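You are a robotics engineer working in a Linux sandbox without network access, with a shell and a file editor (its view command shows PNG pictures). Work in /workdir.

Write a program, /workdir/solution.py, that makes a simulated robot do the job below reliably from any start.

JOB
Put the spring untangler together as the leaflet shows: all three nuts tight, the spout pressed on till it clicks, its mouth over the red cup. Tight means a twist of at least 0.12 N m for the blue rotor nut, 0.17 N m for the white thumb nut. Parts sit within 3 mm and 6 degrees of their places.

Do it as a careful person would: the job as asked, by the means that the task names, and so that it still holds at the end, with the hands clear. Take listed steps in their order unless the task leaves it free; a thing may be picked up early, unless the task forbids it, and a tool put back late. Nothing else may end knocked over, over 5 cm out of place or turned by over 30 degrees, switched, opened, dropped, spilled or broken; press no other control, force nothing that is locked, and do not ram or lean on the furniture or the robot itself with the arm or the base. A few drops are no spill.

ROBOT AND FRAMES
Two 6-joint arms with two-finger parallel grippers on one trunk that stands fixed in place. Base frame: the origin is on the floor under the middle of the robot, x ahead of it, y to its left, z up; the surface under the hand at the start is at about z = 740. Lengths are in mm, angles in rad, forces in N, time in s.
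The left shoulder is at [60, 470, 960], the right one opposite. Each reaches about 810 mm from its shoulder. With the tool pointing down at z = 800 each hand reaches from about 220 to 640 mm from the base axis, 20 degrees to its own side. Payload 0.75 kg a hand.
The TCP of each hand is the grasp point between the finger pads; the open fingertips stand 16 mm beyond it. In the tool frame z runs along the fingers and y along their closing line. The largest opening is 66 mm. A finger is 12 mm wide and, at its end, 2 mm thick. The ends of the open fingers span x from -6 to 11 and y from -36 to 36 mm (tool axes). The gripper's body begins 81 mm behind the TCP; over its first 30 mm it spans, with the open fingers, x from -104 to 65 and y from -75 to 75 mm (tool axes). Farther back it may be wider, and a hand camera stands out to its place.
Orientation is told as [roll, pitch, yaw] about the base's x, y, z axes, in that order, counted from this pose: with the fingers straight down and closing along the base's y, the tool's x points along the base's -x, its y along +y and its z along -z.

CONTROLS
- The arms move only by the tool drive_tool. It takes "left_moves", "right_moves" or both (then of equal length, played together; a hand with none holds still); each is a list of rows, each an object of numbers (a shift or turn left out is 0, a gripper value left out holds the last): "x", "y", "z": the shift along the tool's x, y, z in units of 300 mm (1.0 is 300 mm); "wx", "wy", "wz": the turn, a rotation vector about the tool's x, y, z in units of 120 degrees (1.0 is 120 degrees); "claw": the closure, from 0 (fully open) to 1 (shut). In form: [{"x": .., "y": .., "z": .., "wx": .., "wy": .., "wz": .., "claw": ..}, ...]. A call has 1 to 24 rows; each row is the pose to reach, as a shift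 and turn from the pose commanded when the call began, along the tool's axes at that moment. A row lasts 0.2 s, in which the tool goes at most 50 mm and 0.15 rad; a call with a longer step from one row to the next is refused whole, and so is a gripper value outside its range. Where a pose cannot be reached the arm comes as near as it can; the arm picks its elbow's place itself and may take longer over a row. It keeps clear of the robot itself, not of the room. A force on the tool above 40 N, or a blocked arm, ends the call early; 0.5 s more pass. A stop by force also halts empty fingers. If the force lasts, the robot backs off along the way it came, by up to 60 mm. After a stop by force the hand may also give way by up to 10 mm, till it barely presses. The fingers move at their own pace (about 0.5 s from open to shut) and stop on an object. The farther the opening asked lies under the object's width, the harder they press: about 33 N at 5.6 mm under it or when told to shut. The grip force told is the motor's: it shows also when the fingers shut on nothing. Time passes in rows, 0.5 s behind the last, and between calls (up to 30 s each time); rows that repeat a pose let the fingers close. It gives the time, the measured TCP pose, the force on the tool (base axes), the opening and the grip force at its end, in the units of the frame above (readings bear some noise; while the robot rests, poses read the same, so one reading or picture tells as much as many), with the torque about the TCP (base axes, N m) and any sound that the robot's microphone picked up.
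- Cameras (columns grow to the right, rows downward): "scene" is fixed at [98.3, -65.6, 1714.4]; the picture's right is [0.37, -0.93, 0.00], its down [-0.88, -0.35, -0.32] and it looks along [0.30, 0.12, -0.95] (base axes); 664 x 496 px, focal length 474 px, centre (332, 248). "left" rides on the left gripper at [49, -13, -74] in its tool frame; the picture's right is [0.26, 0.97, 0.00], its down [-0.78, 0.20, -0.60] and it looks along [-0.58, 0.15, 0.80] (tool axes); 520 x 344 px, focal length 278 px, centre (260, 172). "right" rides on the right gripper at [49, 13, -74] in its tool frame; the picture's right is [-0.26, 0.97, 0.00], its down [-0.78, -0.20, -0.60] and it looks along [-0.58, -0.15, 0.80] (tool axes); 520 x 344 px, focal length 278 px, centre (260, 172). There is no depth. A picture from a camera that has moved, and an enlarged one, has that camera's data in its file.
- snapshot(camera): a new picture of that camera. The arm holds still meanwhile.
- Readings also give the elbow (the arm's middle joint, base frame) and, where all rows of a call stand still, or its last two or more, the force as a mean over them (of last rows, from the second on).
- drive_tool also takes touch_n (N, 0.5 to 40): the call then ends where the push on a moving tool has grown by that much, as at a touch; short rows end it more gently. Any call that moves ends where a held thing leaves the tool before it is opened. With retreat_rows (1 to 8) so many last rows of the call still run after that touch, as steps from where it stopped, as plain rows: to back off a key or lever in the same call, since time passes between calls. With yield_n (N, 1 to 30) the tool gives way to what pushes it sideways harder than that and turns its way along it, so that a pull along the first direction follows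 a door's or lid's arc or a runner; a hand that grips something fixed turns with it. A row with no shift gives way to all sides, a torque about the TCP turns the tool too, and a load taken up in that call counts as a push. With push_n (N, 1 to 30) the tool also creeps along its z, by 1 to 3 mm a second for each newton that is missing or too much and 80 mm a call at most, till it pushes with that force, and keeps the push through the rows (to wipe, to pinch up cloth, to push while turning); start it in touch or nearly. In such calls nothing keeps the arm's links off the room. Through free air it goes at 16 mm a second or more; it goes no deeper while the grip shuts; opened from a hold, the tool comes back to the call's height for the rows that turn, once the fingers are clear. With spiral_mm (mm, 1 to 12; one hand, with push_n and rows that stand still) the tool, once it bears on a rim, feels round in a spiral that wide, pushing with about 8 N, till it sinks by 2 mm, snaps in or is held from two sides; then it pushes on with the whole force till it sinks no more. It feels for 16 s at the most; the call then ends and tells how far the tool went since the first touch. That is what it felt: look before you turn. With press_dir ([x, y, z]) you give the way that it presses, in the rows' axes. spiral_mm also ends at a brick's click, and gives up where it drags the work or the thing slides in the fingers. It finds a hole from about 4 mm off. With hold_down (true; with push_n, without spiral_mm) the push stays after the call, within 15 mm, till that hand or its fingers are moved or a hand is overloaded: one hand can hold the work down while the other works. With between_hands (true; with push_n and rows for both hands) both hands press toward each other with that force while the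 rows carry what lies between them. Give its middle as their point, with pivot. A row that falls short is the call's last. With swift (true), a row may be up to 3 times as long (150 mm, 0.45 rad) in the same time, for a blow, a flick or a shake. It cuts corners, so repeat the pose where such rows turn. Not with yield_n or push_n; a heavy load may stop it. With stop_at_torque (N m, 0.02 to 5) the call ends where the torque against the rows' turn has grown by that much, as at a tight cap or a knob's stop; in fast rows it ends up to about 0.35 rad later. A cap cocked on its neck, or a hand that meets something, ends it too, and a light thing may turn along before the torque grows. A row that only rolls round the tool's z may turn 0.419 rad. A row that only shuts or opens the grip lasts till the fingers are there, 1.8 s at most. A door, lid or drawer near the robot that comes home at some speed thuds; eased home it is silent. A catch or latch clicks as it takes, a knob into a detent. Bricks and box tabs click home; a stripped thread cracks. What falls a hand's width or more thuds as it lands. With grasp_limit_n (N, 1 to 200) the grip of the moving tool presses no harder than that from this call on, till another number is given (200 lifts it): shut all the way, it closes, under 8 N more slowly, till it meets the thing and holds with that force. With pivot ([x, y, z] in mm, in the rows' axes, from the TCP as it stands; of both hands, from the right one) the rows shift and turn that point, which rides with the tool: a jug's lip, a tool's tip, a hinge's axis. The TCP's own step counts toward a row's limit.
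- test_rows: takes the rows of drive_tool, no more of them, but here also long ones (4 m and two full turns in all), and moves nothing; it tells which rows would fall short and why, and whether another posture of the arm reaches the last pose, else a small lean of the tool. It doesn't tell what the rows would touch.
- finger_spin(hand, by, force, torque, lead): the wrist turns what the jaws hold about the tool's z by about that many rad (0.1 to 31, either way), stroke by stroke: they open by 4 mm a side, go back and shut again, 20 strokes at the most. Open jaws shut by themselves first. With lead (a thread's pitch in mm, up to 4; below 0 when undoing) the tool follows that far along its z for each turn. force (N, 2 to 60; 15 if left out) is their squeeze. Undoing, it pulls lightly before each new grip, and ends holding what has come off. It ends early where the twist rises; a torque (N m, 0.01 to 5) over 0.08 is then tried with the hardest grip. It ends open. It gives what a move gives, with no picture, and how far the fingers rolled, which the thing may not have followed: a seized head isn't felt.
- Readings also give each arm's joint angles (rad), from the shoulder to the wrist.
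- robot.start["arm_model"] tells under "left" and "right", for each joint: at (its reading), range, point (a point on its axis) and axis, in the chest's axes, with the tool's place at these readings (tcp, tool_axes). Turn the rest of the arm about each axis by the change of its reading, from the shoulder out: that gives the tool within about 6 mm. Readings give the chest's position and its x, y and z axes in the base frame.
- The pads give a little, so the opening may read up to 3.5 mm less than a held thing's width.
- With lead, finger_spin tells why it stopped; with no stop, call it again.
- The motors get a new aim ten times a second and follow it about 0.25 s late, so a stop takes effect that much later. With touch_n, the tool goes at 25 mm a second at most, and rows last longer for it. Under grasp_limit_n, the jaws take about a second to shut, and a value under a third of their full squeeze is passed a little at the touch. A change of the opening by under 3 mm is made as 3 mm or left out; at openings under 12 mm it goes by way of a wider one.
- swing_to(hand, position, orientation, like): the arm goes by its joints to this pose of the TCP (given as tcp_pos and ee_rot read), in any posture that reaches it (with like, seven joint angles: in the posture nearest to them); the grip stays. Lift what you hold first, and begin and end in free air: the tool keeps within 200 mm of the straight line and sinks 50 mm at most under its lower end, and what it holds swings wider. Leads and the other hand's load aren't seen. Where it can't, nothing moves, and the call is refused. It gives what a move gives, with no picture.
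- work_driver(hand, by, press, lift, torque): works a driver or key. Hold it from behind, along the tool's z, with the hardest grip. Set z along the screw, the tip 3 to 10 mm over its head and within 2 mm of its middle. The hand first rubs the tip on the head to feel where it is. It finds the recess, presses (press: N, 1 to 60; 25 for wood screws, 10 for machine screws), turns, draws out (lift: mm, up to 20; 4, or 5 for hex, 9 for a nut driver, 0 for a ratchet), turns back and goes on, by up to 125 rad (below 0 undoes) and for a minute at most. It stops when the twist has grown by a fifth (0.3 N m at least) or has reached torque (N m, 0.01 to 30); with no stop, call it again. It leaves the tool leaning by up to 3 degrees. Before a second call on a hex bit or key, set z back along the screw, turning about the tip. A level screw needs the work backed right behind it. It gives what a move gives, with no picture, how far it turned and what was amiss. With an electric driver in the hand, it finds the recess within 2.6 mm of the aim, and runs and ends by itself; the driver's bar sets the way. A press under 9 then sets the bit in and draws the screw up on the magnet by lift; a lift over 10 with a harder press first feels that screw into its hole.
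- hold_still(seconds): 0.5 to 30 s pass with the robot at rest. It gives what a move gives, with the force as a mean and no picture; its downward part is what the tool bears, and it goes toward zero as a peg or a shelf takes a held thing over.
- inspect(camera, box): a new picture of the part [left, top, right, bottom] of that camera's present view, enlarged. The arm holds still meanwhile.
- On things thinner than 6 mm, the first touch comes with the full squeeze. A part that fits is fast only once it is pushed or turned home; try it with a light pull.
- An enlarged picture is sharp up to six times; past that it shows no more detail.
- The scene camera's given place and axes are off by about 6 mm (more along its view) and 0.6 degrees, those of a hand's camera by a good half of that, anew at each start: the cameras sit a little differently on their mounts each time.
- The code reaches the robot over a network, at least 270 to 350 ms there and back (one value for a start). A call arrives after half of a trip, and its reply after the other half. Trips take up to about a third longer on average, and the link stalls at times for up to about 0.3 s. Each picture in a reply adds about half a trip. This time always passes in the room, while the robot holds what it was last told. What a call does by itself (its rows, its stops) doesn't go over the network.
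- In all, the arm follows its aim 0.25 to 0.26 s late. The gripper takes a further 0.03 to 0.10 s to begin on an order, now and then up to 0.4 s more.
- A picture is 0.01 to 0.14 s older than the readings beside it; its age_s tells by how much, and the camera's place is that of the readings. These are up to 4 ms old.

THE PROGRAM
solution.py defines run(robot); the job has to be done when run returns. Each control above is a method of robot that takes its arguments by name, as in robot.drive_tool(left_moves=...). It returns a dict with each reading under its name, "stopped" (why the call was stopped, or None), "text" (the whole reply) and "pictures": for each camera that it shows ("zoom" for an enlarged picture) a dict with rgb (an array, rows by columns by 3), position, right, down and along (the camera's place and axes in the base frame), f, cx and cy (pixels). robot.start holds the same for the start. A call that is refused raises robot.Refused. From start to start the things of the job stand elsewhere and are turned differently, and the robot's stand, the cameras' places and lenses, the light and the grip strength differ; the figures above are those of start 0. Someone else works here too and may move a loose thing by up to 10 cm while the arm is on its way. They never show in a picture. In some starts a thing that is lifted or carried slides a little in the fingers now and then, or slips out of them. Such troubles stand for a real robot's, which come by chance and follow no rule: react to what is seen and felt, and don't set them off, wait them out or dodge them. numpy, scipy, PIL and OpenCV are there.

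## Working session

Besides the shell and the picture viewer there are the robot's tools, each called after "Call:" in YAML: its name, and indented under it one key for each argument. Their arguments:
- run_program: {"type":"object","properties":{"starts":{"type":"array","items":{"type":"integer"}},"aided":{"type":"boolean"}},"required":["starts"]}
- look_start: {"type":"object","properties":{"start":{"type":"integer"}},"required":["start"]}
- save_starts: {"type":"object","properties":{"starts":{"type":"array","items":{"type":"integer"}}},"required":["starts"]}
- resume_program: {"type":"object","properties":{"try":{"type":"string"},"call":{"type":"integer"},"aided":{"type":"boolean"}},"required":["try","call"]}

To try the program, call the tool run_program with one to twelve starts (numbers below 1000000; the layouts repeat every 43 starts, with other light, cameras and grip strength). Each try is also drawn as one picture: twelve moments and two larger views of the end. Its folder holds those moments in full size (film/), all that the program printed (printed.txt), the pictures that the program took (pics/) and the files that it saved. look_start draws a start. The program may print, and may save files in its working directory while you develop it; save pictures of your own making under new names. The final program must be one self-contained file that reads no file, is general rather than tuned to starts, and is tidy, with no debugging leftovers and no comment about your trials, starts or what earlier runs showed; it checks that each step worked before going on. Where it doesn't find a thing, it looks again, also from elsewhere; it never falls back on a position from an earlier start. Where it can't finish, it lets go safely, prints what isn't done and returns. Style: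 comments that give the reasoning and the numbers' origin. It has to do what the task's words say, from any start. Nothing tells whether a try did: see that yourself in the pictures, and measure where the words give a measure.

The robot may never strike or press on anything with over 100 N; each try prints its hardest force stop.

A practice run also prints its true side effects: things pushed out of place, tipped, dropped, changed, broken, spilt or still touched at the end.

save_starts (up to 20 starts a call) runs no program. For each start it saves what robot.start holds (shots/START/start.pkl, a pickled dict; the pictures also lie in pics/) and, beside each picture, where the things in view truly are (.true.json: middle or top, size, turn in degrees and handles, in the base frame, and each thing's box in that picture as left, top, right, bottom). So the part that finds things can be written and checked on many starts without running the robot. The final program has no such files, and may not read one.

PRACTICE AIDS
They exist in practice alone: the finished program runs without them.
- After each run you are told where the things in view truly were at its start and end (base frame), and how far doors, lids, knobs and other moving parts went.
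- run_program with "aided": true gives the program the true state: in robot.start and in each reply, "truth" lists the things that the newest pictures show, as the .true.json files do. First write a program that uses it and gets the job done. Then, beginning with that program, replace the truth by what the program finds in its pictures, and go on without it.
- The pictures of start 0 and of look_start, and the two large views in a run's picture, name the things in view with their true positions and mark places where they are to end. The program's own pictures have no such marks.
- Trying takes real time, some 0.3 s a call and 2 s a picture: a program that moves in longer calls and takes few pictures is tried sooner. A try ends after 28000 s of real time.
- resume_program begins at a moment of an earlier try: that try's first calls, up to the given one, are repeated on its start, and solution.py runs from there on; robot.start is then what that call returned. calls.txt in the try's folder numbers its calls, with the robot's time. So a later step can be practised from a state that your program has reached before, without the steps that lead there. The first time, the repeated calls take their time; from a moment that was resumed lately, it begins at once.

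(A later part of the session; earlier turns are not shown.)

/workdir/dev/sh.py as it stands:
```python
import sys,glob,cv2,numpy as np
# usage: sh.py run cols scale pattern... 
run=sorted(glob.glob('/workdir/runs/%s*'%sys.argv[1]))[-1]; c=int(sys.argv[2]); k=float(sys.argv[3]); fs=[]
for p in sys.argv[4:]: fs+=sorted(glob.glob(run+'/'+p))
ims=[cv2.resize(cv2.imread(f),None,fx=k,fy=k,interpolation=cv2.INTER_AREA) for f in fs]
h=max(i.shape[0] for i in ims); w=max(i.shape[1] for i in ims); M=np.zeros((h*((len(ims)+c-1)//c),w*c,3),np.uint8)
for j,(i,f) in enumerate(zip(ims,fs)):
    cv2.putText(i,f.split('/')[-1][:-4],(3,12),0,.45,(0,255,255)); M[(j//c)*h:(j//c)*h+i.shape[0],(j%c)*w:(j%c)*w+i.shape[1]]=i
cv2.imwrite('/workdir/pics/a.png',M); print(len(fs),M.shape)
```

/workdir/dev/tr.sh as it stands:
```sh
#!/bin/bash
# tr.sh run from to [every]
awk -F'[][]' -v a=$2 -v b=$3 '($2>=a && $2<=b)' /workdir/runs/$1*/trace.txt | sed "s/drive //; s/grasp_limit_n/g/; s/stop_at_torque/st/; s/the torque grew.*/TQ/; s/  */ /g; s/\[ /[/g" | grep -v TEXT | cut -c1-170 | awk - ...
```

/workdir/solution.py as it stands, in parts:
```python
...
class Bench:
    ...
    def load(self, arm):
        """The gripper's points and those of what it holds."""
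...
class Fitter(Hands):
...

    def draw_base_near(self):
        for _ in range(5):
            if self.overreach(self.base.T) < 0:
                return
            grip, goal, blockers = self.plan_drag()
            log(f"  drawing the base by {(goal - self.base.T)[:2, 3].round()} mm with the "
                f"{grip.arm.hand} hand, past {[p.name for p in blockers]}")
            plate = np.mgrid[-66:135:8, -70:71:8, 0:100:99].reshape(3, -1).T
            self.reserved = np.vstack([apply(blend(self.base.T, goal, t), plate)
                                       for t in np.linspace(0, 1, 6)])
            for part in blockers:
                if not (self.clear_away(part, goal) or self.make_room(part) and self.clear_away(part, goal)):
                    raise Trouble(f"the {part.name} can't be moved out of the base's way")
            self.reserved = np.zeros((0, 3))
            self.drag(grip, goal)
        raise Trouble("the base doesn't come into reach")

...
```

```bash
cd /workdir && dev/tr.sh 025_start9 196 212 | cut -c1-190; dev/tr.sh 025_start9 586 597 | cut -c1-190; grep "fit board" runs/025_start9/trace.txt | cut -c1-120 | head -8; grep "fit board" runs/025_start1/trace.txt | cut -c1-120| head -8;  grep "fit board" runs/025_start[45]/trace.txt | cut -c1-150| head -8
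```

```text
[196] l 5 [553.4 222.2 832.4] F [-6.7 3.1 2.8] M [0. 0.26 -0.04] o 16.0 0.1 
[197] l 1 [555.5 223. 832.5] F [-3. 1.6 1.5] M [-0.04 0.11 -0.03] o 16.0 0.0 
[198] l 1 [553. 224.3 831.2] F [-7.3 3.7 1.2] M [-0.1 -0.17 0.05] o 16.0 0.0 
[198] home True 2
[199] fit drum left f510 e0.62 p1.00 n356 [0.19 0.15 -0.23] [-0.23 0.15 -0. ] [584.78 247.62 738.14] 0.1s
[200] l 7 [558.4 218.6 813.6] F [-5.8 3.3 2.2] M [0.16 0.19 -0.04] o 16.0 0.1 
[201] l 2 [559.9 219.2 811.6] F [3. -0.8 2.1] M [0.01 0.2 0. ] o 16.0 0.0 
[202] l 1 [559.4 219.6 810.7] F [0.7 -0.7 1. ] M [0.01 0.22 -0.01] o 16.0 0.2 
[202] home True 2
[203] l 2 [559.2 219.4 810.6] F [-1.2 1.1 3.4] M [0.2 0.08 0.01] o 2.0 33.0 {'g': 200} 
[204] l 8 [560.2 219.3 848. ] F [3.2 -0.2 -6.2] M [-0.1 -0.18 0.02] o 2.0 32.9 
[205] fit drum left f440 e0.55 p1.00 n304 [0.33 -1.85 0.76] [-0.57 -0.05 -0. ] [586.23 246.18 776.34] 0.1s
[206] l 24 [558.7 219.5 946. ] F [5. -3.1 1.7] M [0.18 0.16 -0.06] o 0.0 24.7 stopped in row 5 (left hand): the held thing left the tool; the commanded pose is now the me
[207] l 2 [558.9 219.3 945.9] F [3.8 -1.5 2.4] M [0.14 0.18 -0.03] o 30.0 0.0 {'g': 200} 
[207] # the drum has slipped out of the fingers
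[208] l 14 [248.9 399.8 1099.2] F [4.1 0. 2.4] M [-0.18 -0.18 -0.01] o 30.0 0.0 
[209] fit base scene f2500 e0.70 p0.94 n725 [0. -0.16 0.36] [-0.01 0.01 0.02] [526.75 99.92 740.38] 0.1s
[210] fit rotor scene f3404 e0.88 p1.00 n237 [-0.04 -0.02 0.08] [-0.11 0.1 -0.02] [356.13 64.34 740.08] 0.1s
[211] fit blue nut scene f3404 e0.72 p0.95 n129 [-0.01 0.04 0.09] [0.11 0.1 -0. ] [378.04 -40.51 740.09] 0.1s
[212] fit lid scene f3261 e0.75 p1.00 n341 [-0. -0.03 -0.09] [-0.22 0.22 -0.02] [326.75 207.79 739.91] 0.1s
[586] l 2 [320.5 188.1 821.8] F [1. -0.7 2.1] M [0.19 0.15 -0.07] o 38.0 0.1 
[587] l 5 [320.1 188. 787.9] F [1. -0.9 3.7] M [0.09 0.19 0.02] o 38.0 0.0 
[588] l 1 [321. 187.1 785.8] F [-1.1 0.7 2.3] M [0.1 0.22 0.04] o 38.0 0.0 
[589] l 1 [323.7 187.3 789.5] F [1.7 -2.7 -4.2] M [0.11 0.04 0. ] o 38.0 0.1 
[589] home True 2
[590] fit lid left f467 e0.67 p0.95 n248 [0.06 -0.02 -0.06] [-0.05 0.16 0.1 ] [326.76 207.68 738.54] 0.1s
[591] l 7 [321.3 187.6 768.3] F [-0.1 -0.6 3.9] M [0.18 0.13 -0.08] o 38.0 0.1 
[592] l 1 [322.6 186.3 765.1] F [0.1 -0.3 2.9] M [0.15 0.23 0.05] o 38.0 0.0 
[592] home True 1
[593] l 2 [322.8 186.8 764.7] F [-2.5 3.5 5.6] M [-0.21 0.05 0.01] o 23.2 32.9 {'g': 200} 
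[594] l 8 [321.4 189.9 790. ] F [-1.2 1.4 -0.3] M [-0.01 0.12 0.08] o 0.0 25.9 stopped in row 6 (left hand): the held thing left the tool; the commanded pose is now the m
[595] l 2 [321.6 190.1 790. ] F [1.4 -1.3 0.6] M [0.06 0.19 -0.02] o 30.0 0.1 {'g': 200} 
[595] # the lid has slipped out of the fingers
[596] l 18 [248.2 400.1 1100.5] F [2.3 -1.2 -1.4] M [0. -0.25 0.02] o 30.0 0.0 
[597] fit base scene f2149 e0.61 p0.80 n1372 [0.38 0.92 0.37] [0.18 -0.2 -0.22] [489.98 218.3 739.81] 0.2s
[101]    fit board scene f3438 e0.29 p0.79 n259 [0.55 2.57 0.28] [ 2.04 -1.98 -0.  ] [ 536.42 -108.43  740.28] 0.1s
[148]    fit board left f1274 e0.39 p0.91 n235 [-0.23  2.95 -2.87] [ 2.44  0.06 -0.  ] [ 561.51 -133.93  737.13] 0.1s
[155]    fit board left f764 e0.14 p0.23 n253 [ -6.86 -12.04   3.95] [-0.36  0.13 -0.  ] [338.38  58.33 743.95] 0.2s
[162]    fit board left f853 e0.24 p0.11 n240 [-6.76  2.44  0.6 ] [ 0.54  0.95 -0.  ] [343.24 107.31 740.6 ] 0.1s
[170]    fit board left f772 e0.25 p0.14 n213 [-2.83 -0.72  0.02] [-0.47  0.04  0.  ] [333.78 104.14 740.02] 0.1s
[171]    fit board left f718 e0.27 p0.11 n198 [ 9.11 -4.07  1.24] [1.32 0.49 0.  ] [410.85  40.42 741.24] 0.2s
[180]    fit board right f645 e0.38 p0.90 n216 [-0.91  2.87  0.66] [ 0.29 -0.48 -0.  ] [ 534.96 -108.13  740.66] 0.2s
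[181]    fit board right f637 e0.37 p0.30 n220 [2.59 2.52 3.21] [ 0.59 -1.11 -0.  ] [ 624.71 -108.48  743.21] 0.2s
[100]    fit board scene f4113 e0.17 p0.83 n254 [ 6.47 -0.36  1.93] [-0.15 -0.42  0.  ] [ 511.7  -163.11  741.93] 0.3s
[146]    fit board left f1086 e0.16 p0.85 n157 [-6.35  2.79 -3.19] [0.96 0.09 0.  ] [ 481.64 -168.58  736.81] 0.1s
[153]    fit board left f845 e0.11 p0.26 n228 [-2.71  6.99 -5.65] [0.73 0.08 0.  ] [299.4   16.71 734.35] 0.1s
[166]    fit board left f807 e0.22 p0.36 n105 [-10.18  -2.04  -1.92] [ 1.3   0.14 -0.  ] [339.82  16.58 738.08] 0.2s
[167]    fit board left f963 e0.13 p0.36 n112 [  3.22 -14.93   3.11] [-0.09 -0.35 -0.  ] [296.71  64.06 743.11] 0.2s
[176]    fit board right f673 e0.16 p0.81 n238 [ 7.22 -8.95  1.65] [0.08 0.18 0.  ] [ 517.22 -163.08  741.65] 0.1s
[184]    fit board right f897 e0.18 p0.96 n131 [ 7.75 -1.1   2.1 ] [-0.23 -0.19  0.  ] [ 504.36 -155.23  742.1 ] 0.2s
runs/025_start4/trace.txt:[101]    fit board scene f3189 e0.35 p0.79 n256 [-0.66  3.9  -0.5 ] [ 0.49 -0.34 -0.  ] [470.08 -89.86 739.5 ] 0.2s
runs/025_start4/trace.txt:[149]    fit board left f1028 e0.46 p0.99 n128 [-1.33 -5.8  -3.24] [ 0.52 -0.26 -0.  ] [ 469.41 -116.81  736.76] 0.1s
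runs/025_start5/trace.txt:[99]    fit board scene f3098 e0.35 p0.87 n254 [ 0.83 -2.77  0.65] [ 0.01 -0.34  0.  ] [ 497.44 -113.78  740.65] 0.2s
runs/025_start5/trace.txt:[144]    fit board left f1138 e0.42 p0.98 n198 [ 1.74 -3.32 -3.64] [4.46 0.41 0.  ] [498.34 -97.08 736.36] 0.1s
runs/025_start5/trace.txt:[152]    fit board left f1214 e0.70 p0.99 n65 [  3.4  -19.23   4.76] [0.14 0.36 0.  ] [465.51 -95.74 744.76] 0.2s
```

View /workdir/runs/025_start1/film.png

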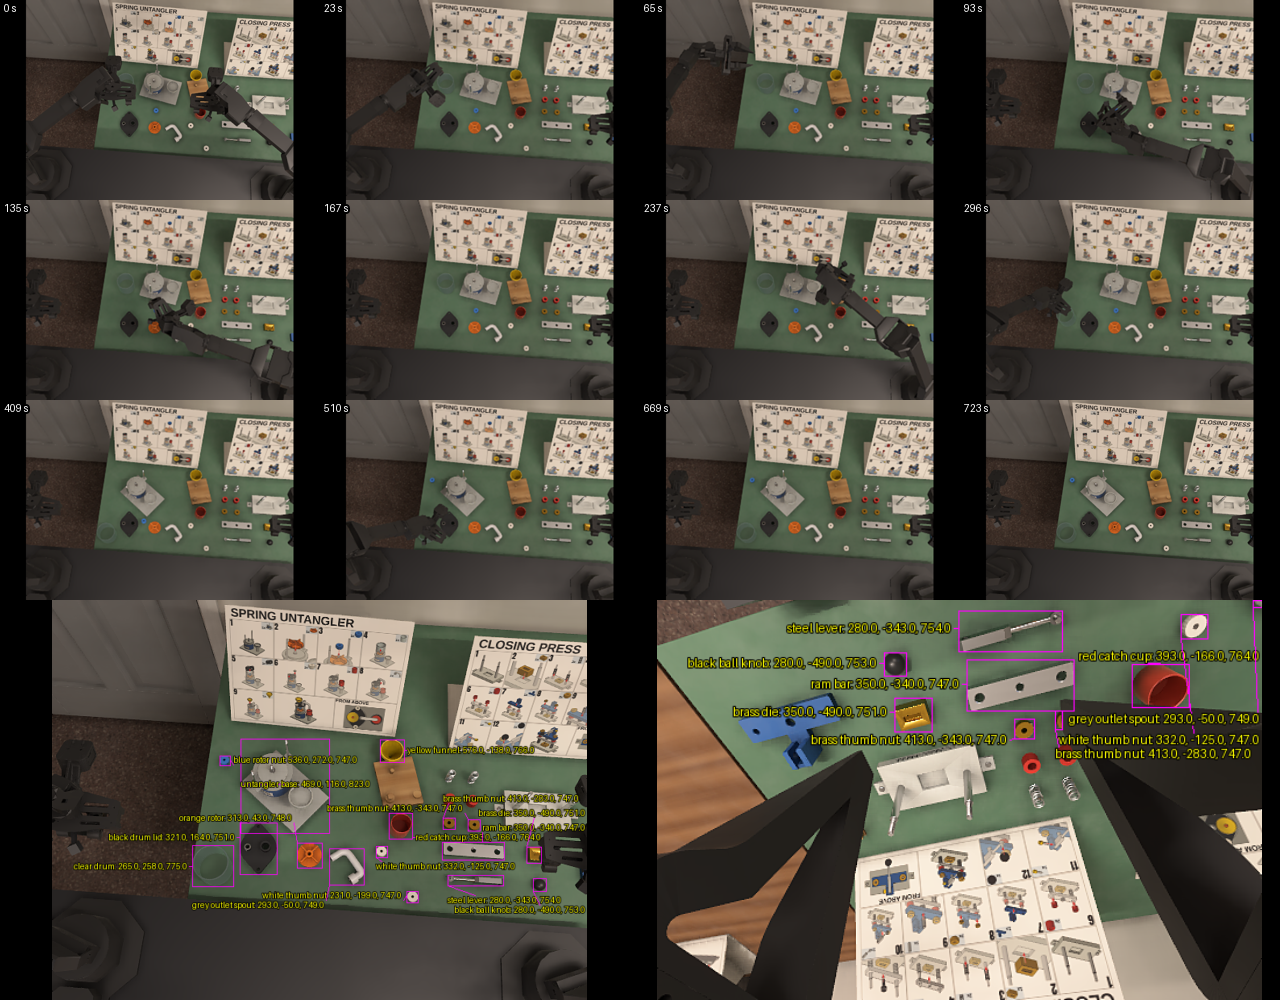

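```bash
cd /workdir && grep "fit white" runs/025_start1/trace.txt | sed 's/  */ /g' | cut -c1-120 | head -14; python3 dev/sh.py 025_start1 5 0.4 'fits/01[0-3]*_whitenut*'
```

```text
[123] fit white nut scene f4071 e0.00 p0.00 n0 [0. 0. 0.] [0. 0. 0.] [546.4 117.61 752.1 ] 0.0s
[124] fit white nut scene f4071 e0.87 p0.99 n135 [-0.88 -0.52 -0.6 ] [ 0.16 0.73 -0. ] [ 337.74 -125.92 739.4 ] 0.1s
[125] fit white nut scene f4076 e0.69 p1.00 n92 [-1.34 2.92 -0.58] [ 2.33 1.28 -0. ] [457.43 -39.07 753.44] 0.1s
[126] fit white nut scene f4071 e0.89 p0.88 n134 [-1.45 -0.34 -0.85] [0.55 0.45 0. ] [ 237.06 -200.45 739.15] 0.1s
[127] fit white nut scene f4071 e0.53 p0.98 n149 [ 0.42 0.99 -0.81] [ 0.2 -0.7 -0. ] [ 339.04 -126.38 755.81] 0.1s
[128] fit white nut scene f4071 e0.50 p0.85 n149 [-0.64 1.07 -0.52] [ 0.27 -0.2 -0. ] [ 237.87 -201.18 755.52] 0.1s
[129] fit white nut scene f4071 e0.00 p0.00 n0 [0. 0. 0.] [0. 0. 0.] [546.4 117.61 752.1 ] 0.0s
[130] fit white nut scene f4076 e0.69 p1.00 n94 [-1.53 3.35 -0.56] [ 2.29 1.31 -0. ] [457.84 -39.16 753.63] 0.2s
[131] fit white nut scene f4071 e0.89 p0.88 n134 [-1.45 -0.33 -0.84] [0.56 0.47 0. ] [ 237.06 -200.45 739.16] 0.1s
[132] fit white nut scene f4071 e0.49 p0.86 n149 [-0.65 1.07 -0.53] [ 0.25 -0.19 -0. ] [ 237.86 -201.18 755.53] 0.1s
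[278] fit white nut scene f4071 e0.85 p0.98 n135 [ 0.01 0.01 -0.03] [ 0.06 0.21 -0. ] [ 337.72 -125.87 739.97] 0.1s
[279] fit white nut scene f4071 e0.86 p0.91 n134 [-0.02 -0.02 -0.07] [ 0.15 0.18 -0. ] [ 236.96 -200.43 739.93] 0.1s
[359] fit white nut scene f4071 e0.85 p0.99 n135 [ 0.01 0.01 -0.03] [ 0.06 0.21 -0. ] [ 337.72 -125.87 739.97] 0.1s
[360] fit white nut scene f4071 e0.86 p0.91 n134 [-0.01 -0.02 -0.07] [ 0.15 0.18 -0. ] [ 236.97 -200.43 739.93] 0.1s
10 (396, 1330, 3)
```

View /workdir/pics/a.png

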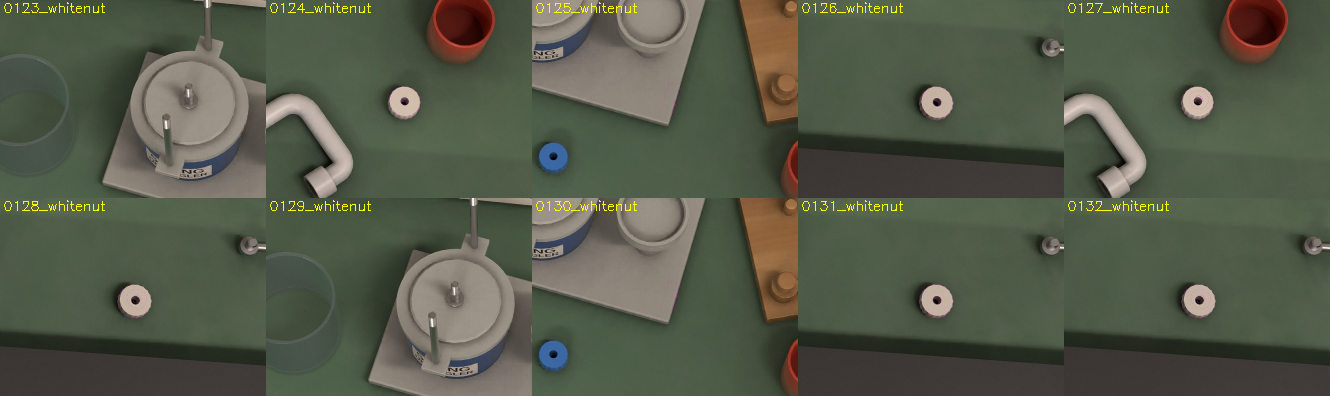

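```bash
cd /workdir && cat > dev/an5.py <<'EOF'
import sys,pickle,glob,re,numpy as np
sys.argv=['x']; exec(open('/workdir/solution.py').read().split('# ====')[0])
for run in ['025_start1','025_start4','025_start5','025_start9']:
    L=open('/workdir/runs/%s/trace.txt'%run).read().split('\n')
    M=[m for m in pickle.load(open('/workdir/runs/%s/moves.pkl'%run,'rb')) if m[9] in('draw_base_near','drag') or m[8]=='drag']
    ns=sorted(set(m[0] for m in M)); 
    for i,l in enumerate(L):
        if 'drawing the base' in l: print(run,l[:90])
        m=re.match(r'\[(\d+)\] drive',l)
        if m and int(m.group(1)) in ns and run!='025_start1': print('    ',re.sub(' +',' ',l)[:100])
        m=re.match(r'\[(\d+)\]    fit base',l)
        if m and any(0<=abs(int(m.group(1))-n)<7 for n in ns): print('    ',re.sub(' +',' ',l)[:110])
EOF
python3 dev/an5.py | head -70
```

```text
025_start1 [184] #   drawing the base by [-20. 200.] mm with the left hand, past ['drum']
     [218] fit base left f278 e0.80 p0.81 n544 [ 0.41 0.1 -0.31] [ 0.01 0.03 -0.02] [522.14 60.3 739.68] 0.1s
     [219] fit base left f278 e0.80 p0.83 n545 [-0.07 0.1 0.01] [-0. 0.06 -0.01] [522.2 60.21 739.69] 0.1s
     [222] fit base left f278 e0.77 p0.80 n377 [-0.27 -0.21 -0.16] [0.04 0.07 0.02] [522.04 60.43 739.52] 0.1s
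     [230] fit base left f278 e0.18 p0.26 n486 [1.85 2.23 0.3 ] [ 0.02 -0.01 3.64] [516.28 193.66 739.82] 0.1s
025_start1 [251] #   drawing the base by [-56.  44.] mm with the left hand, past ['lid']
025_start1 [296] #   drawing the base by [-68.  56.] mm with the left hand, past ['blue nut', 'lid']
025_start1 [363] #   drawing the base by [-68.  56.] mm with the left hand, past ['lid']
025_start1 [394] #   drawing the base by [-68.  56.] mm with the left hand, past ['lid']
025_start1 [425] #   drawing the base by [-68.  56.] mm with the left hand, past ['lid']
025_start1 [456] #   drawing the base by [-68.  56.] mm with the left hand, past ['lid']
025_start4 [149] #   drawing the base by [ -8. 104.] mm with the left hand, past ['rotor']
     [177] drive l 16 [423.8 126.8 868.6] F [ 0.7 -0.5 2.8] M [ 0.11 0.12 -0.08] o 32.7 0.1 
     [180] fit base left f278 e0.78 p0.98 n616 [ 0.16 -0.15 -0.11] [-0.05 -0.03 0.07] [432.42 48.96 739.74] 0.2s
     [181] fit base left f315 e0.81 p0.98 n593 [-0.17 0.03 0.08] [-0.03 0.07 -0.02] [432.45 49.02 739.82] 0.1s
     [185] fit base left f278 e0.76 p0.99 n378 [ 0.07 -0.04 0.04] [-0.01 0.03 0.03] [432.64 49.05 739.85] 0.1s
     [191] drive l 21 [406.8 198.1 815.4] F [ 6.9 -12.3 -8.6] M [-0.03 -0.06 -0.06] o 19.2 32.8 
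     [192] drive l 7 [416.4 224.2 815.4] F [ 1.3 -0.4 -0.2] M [-0.05 0.15 -0.01] o 0.0 26.0 stopped in ro
     [197] fit base left f278 e0.61 p0.94 n462 [-15.05 -24.19 -0. ] [-0.01 0.01 -4.48] [408.72 142.63 739.85] 0.2s
     [198] fit base left f313 e0.78 p0.96 n429 [-0.13 -3.43 0.36] [ 0.02 0.03 -0.24] [408.68 139.22 740.21] 0.1s
025_start5 [152] #   drawing the base by [-92.  56.] mm with the left hand, past ['funnel']
     [176] drive l 14 [427.4 88.8 869.1] F [ 1. -0.7 3.2] M [0.07 0.14 0.07] o 65.9 0.1 
     [178] fit base left f278 e0.78 p0.83 n602 [-0.03 0.07 -0.28] [-0.01 0.06 0.04] [506.09 101.58 739.75] 0.2s
     [179] fit base left f278 e0.78 p0.83 n602 [-0.01 0.08 -0.12] [ 0.01 -0.02 -0.02] [505.99 101.65 739.64] 0.1s
     [184] fit base left f278 e0.78 p0.81 n426 [-0.19 -0.08 0.13] [0.03 0. 0.01] [505.86 101.85 739.76] 0.1s
     [188] drive l 21 [356.6 150.7 817.6] F [-0.6 1.7 -0.4] M [-0.2 0.01 -0.03] o 0.0 25.9 stopped in row
     [193] fit base left f278 e0.31 p0.74 n467 [ 6.14 10.45 -0.14] [0.01 0. 1.92] [423.7 153.38 739.62] 0.2s
025_start9 [189] #   drawing the base by [-56. 140.] mm with the left hand, past ['drum']
025_start9 [232] #   drawing the base by [-56. 140.] mm with the left hand, past ['drum']
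     [262] drive l 12 [448.1 101.6 866.3] F [-4.4 5.4 1.1] M [0.11 0.17 0.05] o 32.8 0.1 
     [265] fit base left f278 e0.73 p0.84 n602 [-0.24 0.57 -0.96] [-0. -0.02 0.02] [527.48 100.15 739.06] 0.1s
     [266] fit base left f278 e0.74 p0.84 n603 [ 0.12 0.15 -0.14] [-0.02 -0.1 -0.02] [527.7 100.21 738.92] 0.1s
     [269] fit base left f278 e0.72 p0.78 n433 [0.22 0.05 0.16] [ 0.01 -0.11 0.06] [527.79 100.15 739.09] 0.1s
     [275] drive l 24 [431.2 193.8 814.2] F [-0.3 0.7 0.7] M [-0.09 -0.01 0. ] o 0.0 25.4 stopped in row 
     [280] fit base left f278 e0.19 p0.36 n517 [1.79 0.28 0.01] [-0. -0.01 1.54] [487.85 191.67 739.09] 0.1s
     [282] fit base left f481 e0.28 p0.92 n605 [41.86 1.24 -0.08] [ 0. -0.04 -13.5 ] [488.39 151.59 739.01] 0.2s
     [284] fit base left f434 e0.63 p0.86 n578 [52.93 1.59 0.32] [ 0.02 0.02 -9.26] [488.63 140.51 739.4 ] 0.2s
     [285] fit base left f578 e0.62 p0.87 n557 [ 0.27 -0.01 0.26] [ 0.03 -0.03 -0.15] [488.53 140.22 739.66] 0.1s
025_start9 [285] #   drawing the base by [ -8. 104.] mm with the left hand, past []
     [287] drive l 21 [464.2 59.3 874.8] F [ 1.8 -1.1 3.2] M [ 0.2 0.11 -0.04] o 66.0 0.0 
     [289] fit base left f278 e0.80 p1.00 n277 [ 0.23 -0.38 -0.5 ] [ -0.03 -0. -11.07] [488.08 140.11 739.16] 0.1s
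     [290] fit base left f311 e0.81 p1.00 n277 [-0.11 0.04 -0.12] [-0.03 -0.02 -0.05] [488.2 140.19 739.04] 0.1s
     [295] fit base left f278 e0.81 p0.94 n258 [ 0.24 -0.18 0.19] [ 0. -0.08 -0.02] [488. 140.05 739.23] 0.1s
     [299] drive l 21 [421.6 135.4 819. ] F [ 0.8 -14. -5.8] M [-0.05 0.13 -0.03] o 56.2 31.7 
     [300] drive l 10 [425.9 144.4 819. ] F [ -1.4 -11.5 -5.1] M [-0.3 -0.23 0.06] o 55.8 30.7 
     [301] drive l 9 [424.3 149.1 819.1] F [ -0.4 -11.8 -6. ] M [-0.12 -0.37 -0.11] o 55.8 30.3 
     [302] drive l 9 [424.9 157.9 819. ] F [ 0.5 -12.6 -4.5] M [ 0. -0.06 -0.08] o 55.6 30.2 
     [307] fit base left f278 e0.35 p0.95 n331 [4.67 6.89 0.18] [ 0. -0.02 1.38] [466.86 233.21 739.41] 0.2s
```

```bash
cd /workdir && ls -la . src dev && wc -l src/*.py
```

```text
.:
total 172
drwxr-xr-x  9 agent agent   4096 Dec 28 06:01 .
drwxr-xr-x 22 root  root    4096 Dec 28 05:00 ..
drwxr-xr-x  2 agent agent   4096 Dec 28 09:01 __pycache__
-rwxr-xr-x  1 agent agent    254 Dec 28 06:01 build.sh
drwxr-xr-x  2 agent agent   4096 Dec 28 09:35 dev
drwxr-xr-x  2 agent agent   4096 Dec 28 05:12 pics
drwxr-xr-x 44 agent agent   4096 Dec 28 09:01 runs
drwxr-xr-x 22 agent agent   4096 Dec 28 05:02 shots
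-rw-r--r--  1 agent agent 128036 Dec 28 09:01 solution.py
drwxr-xr-x  2 agent agent   4096 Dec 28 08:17 src
drwxr-xr-x  3 agent agent   4096 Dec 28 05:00 start0

dev:
total 72568
drwxr-xr-x 2 agent agent     4096 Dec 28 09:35 .
drwxr-xr-x 9 agent agent     4096 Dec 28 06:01 ..
-rw-r--r-- 1 agent agent     1269 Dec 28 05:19 an1.py
-rw-r--r-- 1 agent agent     1442 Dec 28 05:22 an2.py
-rw-r--r-- 1 agent agent      669 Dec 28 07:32 an3.py
-rw-r--r-- 1 agent agent     1147 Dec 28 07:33 an4.py
-rw-r--r-- 1 agent agent      785 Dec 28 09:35 an5.py
-rw-r--r-- 1 agent agent     3985 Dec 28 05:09 base0.py
-rw-r--r-- 1 agent agent 74083196 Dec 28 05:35 cal1.pkl
-rw-r--r-- 1 agent agent     1488 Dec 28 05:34 cal1.py
-rw-r--r-- 1 agent agent     1862 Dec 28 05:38 cal2.py
-rw-r--r-- 1 agent agent     1235 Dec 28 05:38 cal3.pkl
-rw-r--r-- 1 agent agent     2945 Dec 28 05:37 cal3.py
-rw-r--r-- 1 agent agent     1909 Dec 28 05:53 cal4.py
-rw-r--r-- 1 agent agent        7 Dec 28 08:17 cfg.py
-rw-r--r-- 1 agent agent     6968 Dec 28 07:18 debug.py
-rw-r--r-- 1 agent agent      707 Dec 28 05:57 err1.pkl
-rw-r--r-- 1 agent agent      707 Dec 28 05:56 err4.pkl
-rw-r--r-- 1 agent agent      707 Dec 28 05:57 err8.pkl
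-rw-r--r-- 1 agent agent     1176 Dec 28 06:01 exp1.py
-rw-r--r-- 1 agent agent      606 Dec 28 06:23 exp2.py
-rw-r--r-- 1 agent agent     1030 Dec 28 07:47 exp3.py
-rw-r--r-- 1 agent agent     1446 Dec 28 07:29 exp4.py
-rw-r--r-- 1 agent agent      607 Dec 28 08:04 exp5.py
-rw-r--r-- 1 agent agent     2088 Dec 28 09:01 exp6.py
-rw-r--r-- 1 agent agent     1209 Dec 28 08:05 fake.py
-rw-r--r-- 1 agent agent      357 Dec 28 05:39 fing0.py
-rw-r--r-- 1 agent agent     2141 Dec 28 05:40 fing1.py
-rw-r--r-- 1 agent agent     8569 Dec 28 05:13 fit0.py
-rw-r--r-- 1 agent agent     1316 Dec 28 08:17 full.py
-rw-r--r-- 1 agent agent     5359 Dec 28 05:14 geo1.pkl
-rw-r--r-- 1 agent agent     3301 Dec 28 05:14 geo1.py
-rw-r--r-- 1 agent agent     5393 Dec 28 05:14 geo2.pkl
-rw-r--r-- 1 agent agent     1483 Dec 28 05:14 geo2.py
-rw-r--r-- 1 agent agent     5372 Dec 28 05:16 geo3.py
-rw-r--r-- 1 agent agent     1626 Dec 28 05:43 lag1.py
-rw-r--r-- 1 agent agent     2793 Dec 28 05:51 lib.py
-rw-r--r-- 1 agent agent     1962 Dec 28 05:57 load10.py
-rw-r--r-- 1 agent agent    19196 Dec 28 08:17 old_70_job.py
-rw-r--r-- 1 agent agent      669 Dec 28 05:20 sh.py
-rw-r--r-- 1 agent agent      531 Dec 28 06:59 t1.py
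-rw-r--r-- 1 agent agent      571 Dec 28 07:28 t2.py
-rw-r--r-- 1 agent agent      548 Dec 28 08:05 t3.py
-rw-r--r-- 1 agent agent     2136 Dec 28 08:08 t4.py
-rw-r--r-- 1 agent agent     1718 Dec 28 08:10 t5.py
-rwxr-xr-x 1 agent agent      290 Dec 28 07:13 tr.sh

src:
total 144
drwxr-xr-x 2 agent agent  4096 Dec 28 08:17 .
drwxr-xr-x 9 agent agent  4096 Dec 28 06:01 ..
-rw-r--r-- 1 agent agent  5626 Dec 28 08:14 10_geom.py
-rw-r--r-- 1 agent agent 17173 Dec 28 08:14 20_shapes.py
-rw-r--r-- 1 agent agent  7031 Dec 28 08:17 25_parts.py
-rw-r--r-- 1 agent agent 16370 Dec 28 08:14 30_vision.py
-rw-r--r-- 1 agent agent 15263 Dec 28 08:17 40_arm.py
-rw-r--r-- 1 agent agent  6255 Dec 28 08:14 50_room.py
-rw-r--r-- 1 agent agent 16244 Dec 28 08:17 60_bench.py
-rw-r--r-- 1 agent agent 12363 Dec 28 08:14 65_hands.py
-rw-r--r-- 1 agent agent 17264 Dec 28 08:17 70_fitting.py
-rw-r--r-- 1 agent agent  5391 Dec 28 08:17 80_job.py
   185 src/10_geom.py
   377 src/20_shapes.py
   148 src/25_parts.py
   304 src/30_vision.py
   299 src/40_arm.py
   146 src/50_room.py
   326 src/60_bench.py
   250 src/65_hands.py
   325 src/70_fitting.py
   133 src/80_job.py
  2493 total
```

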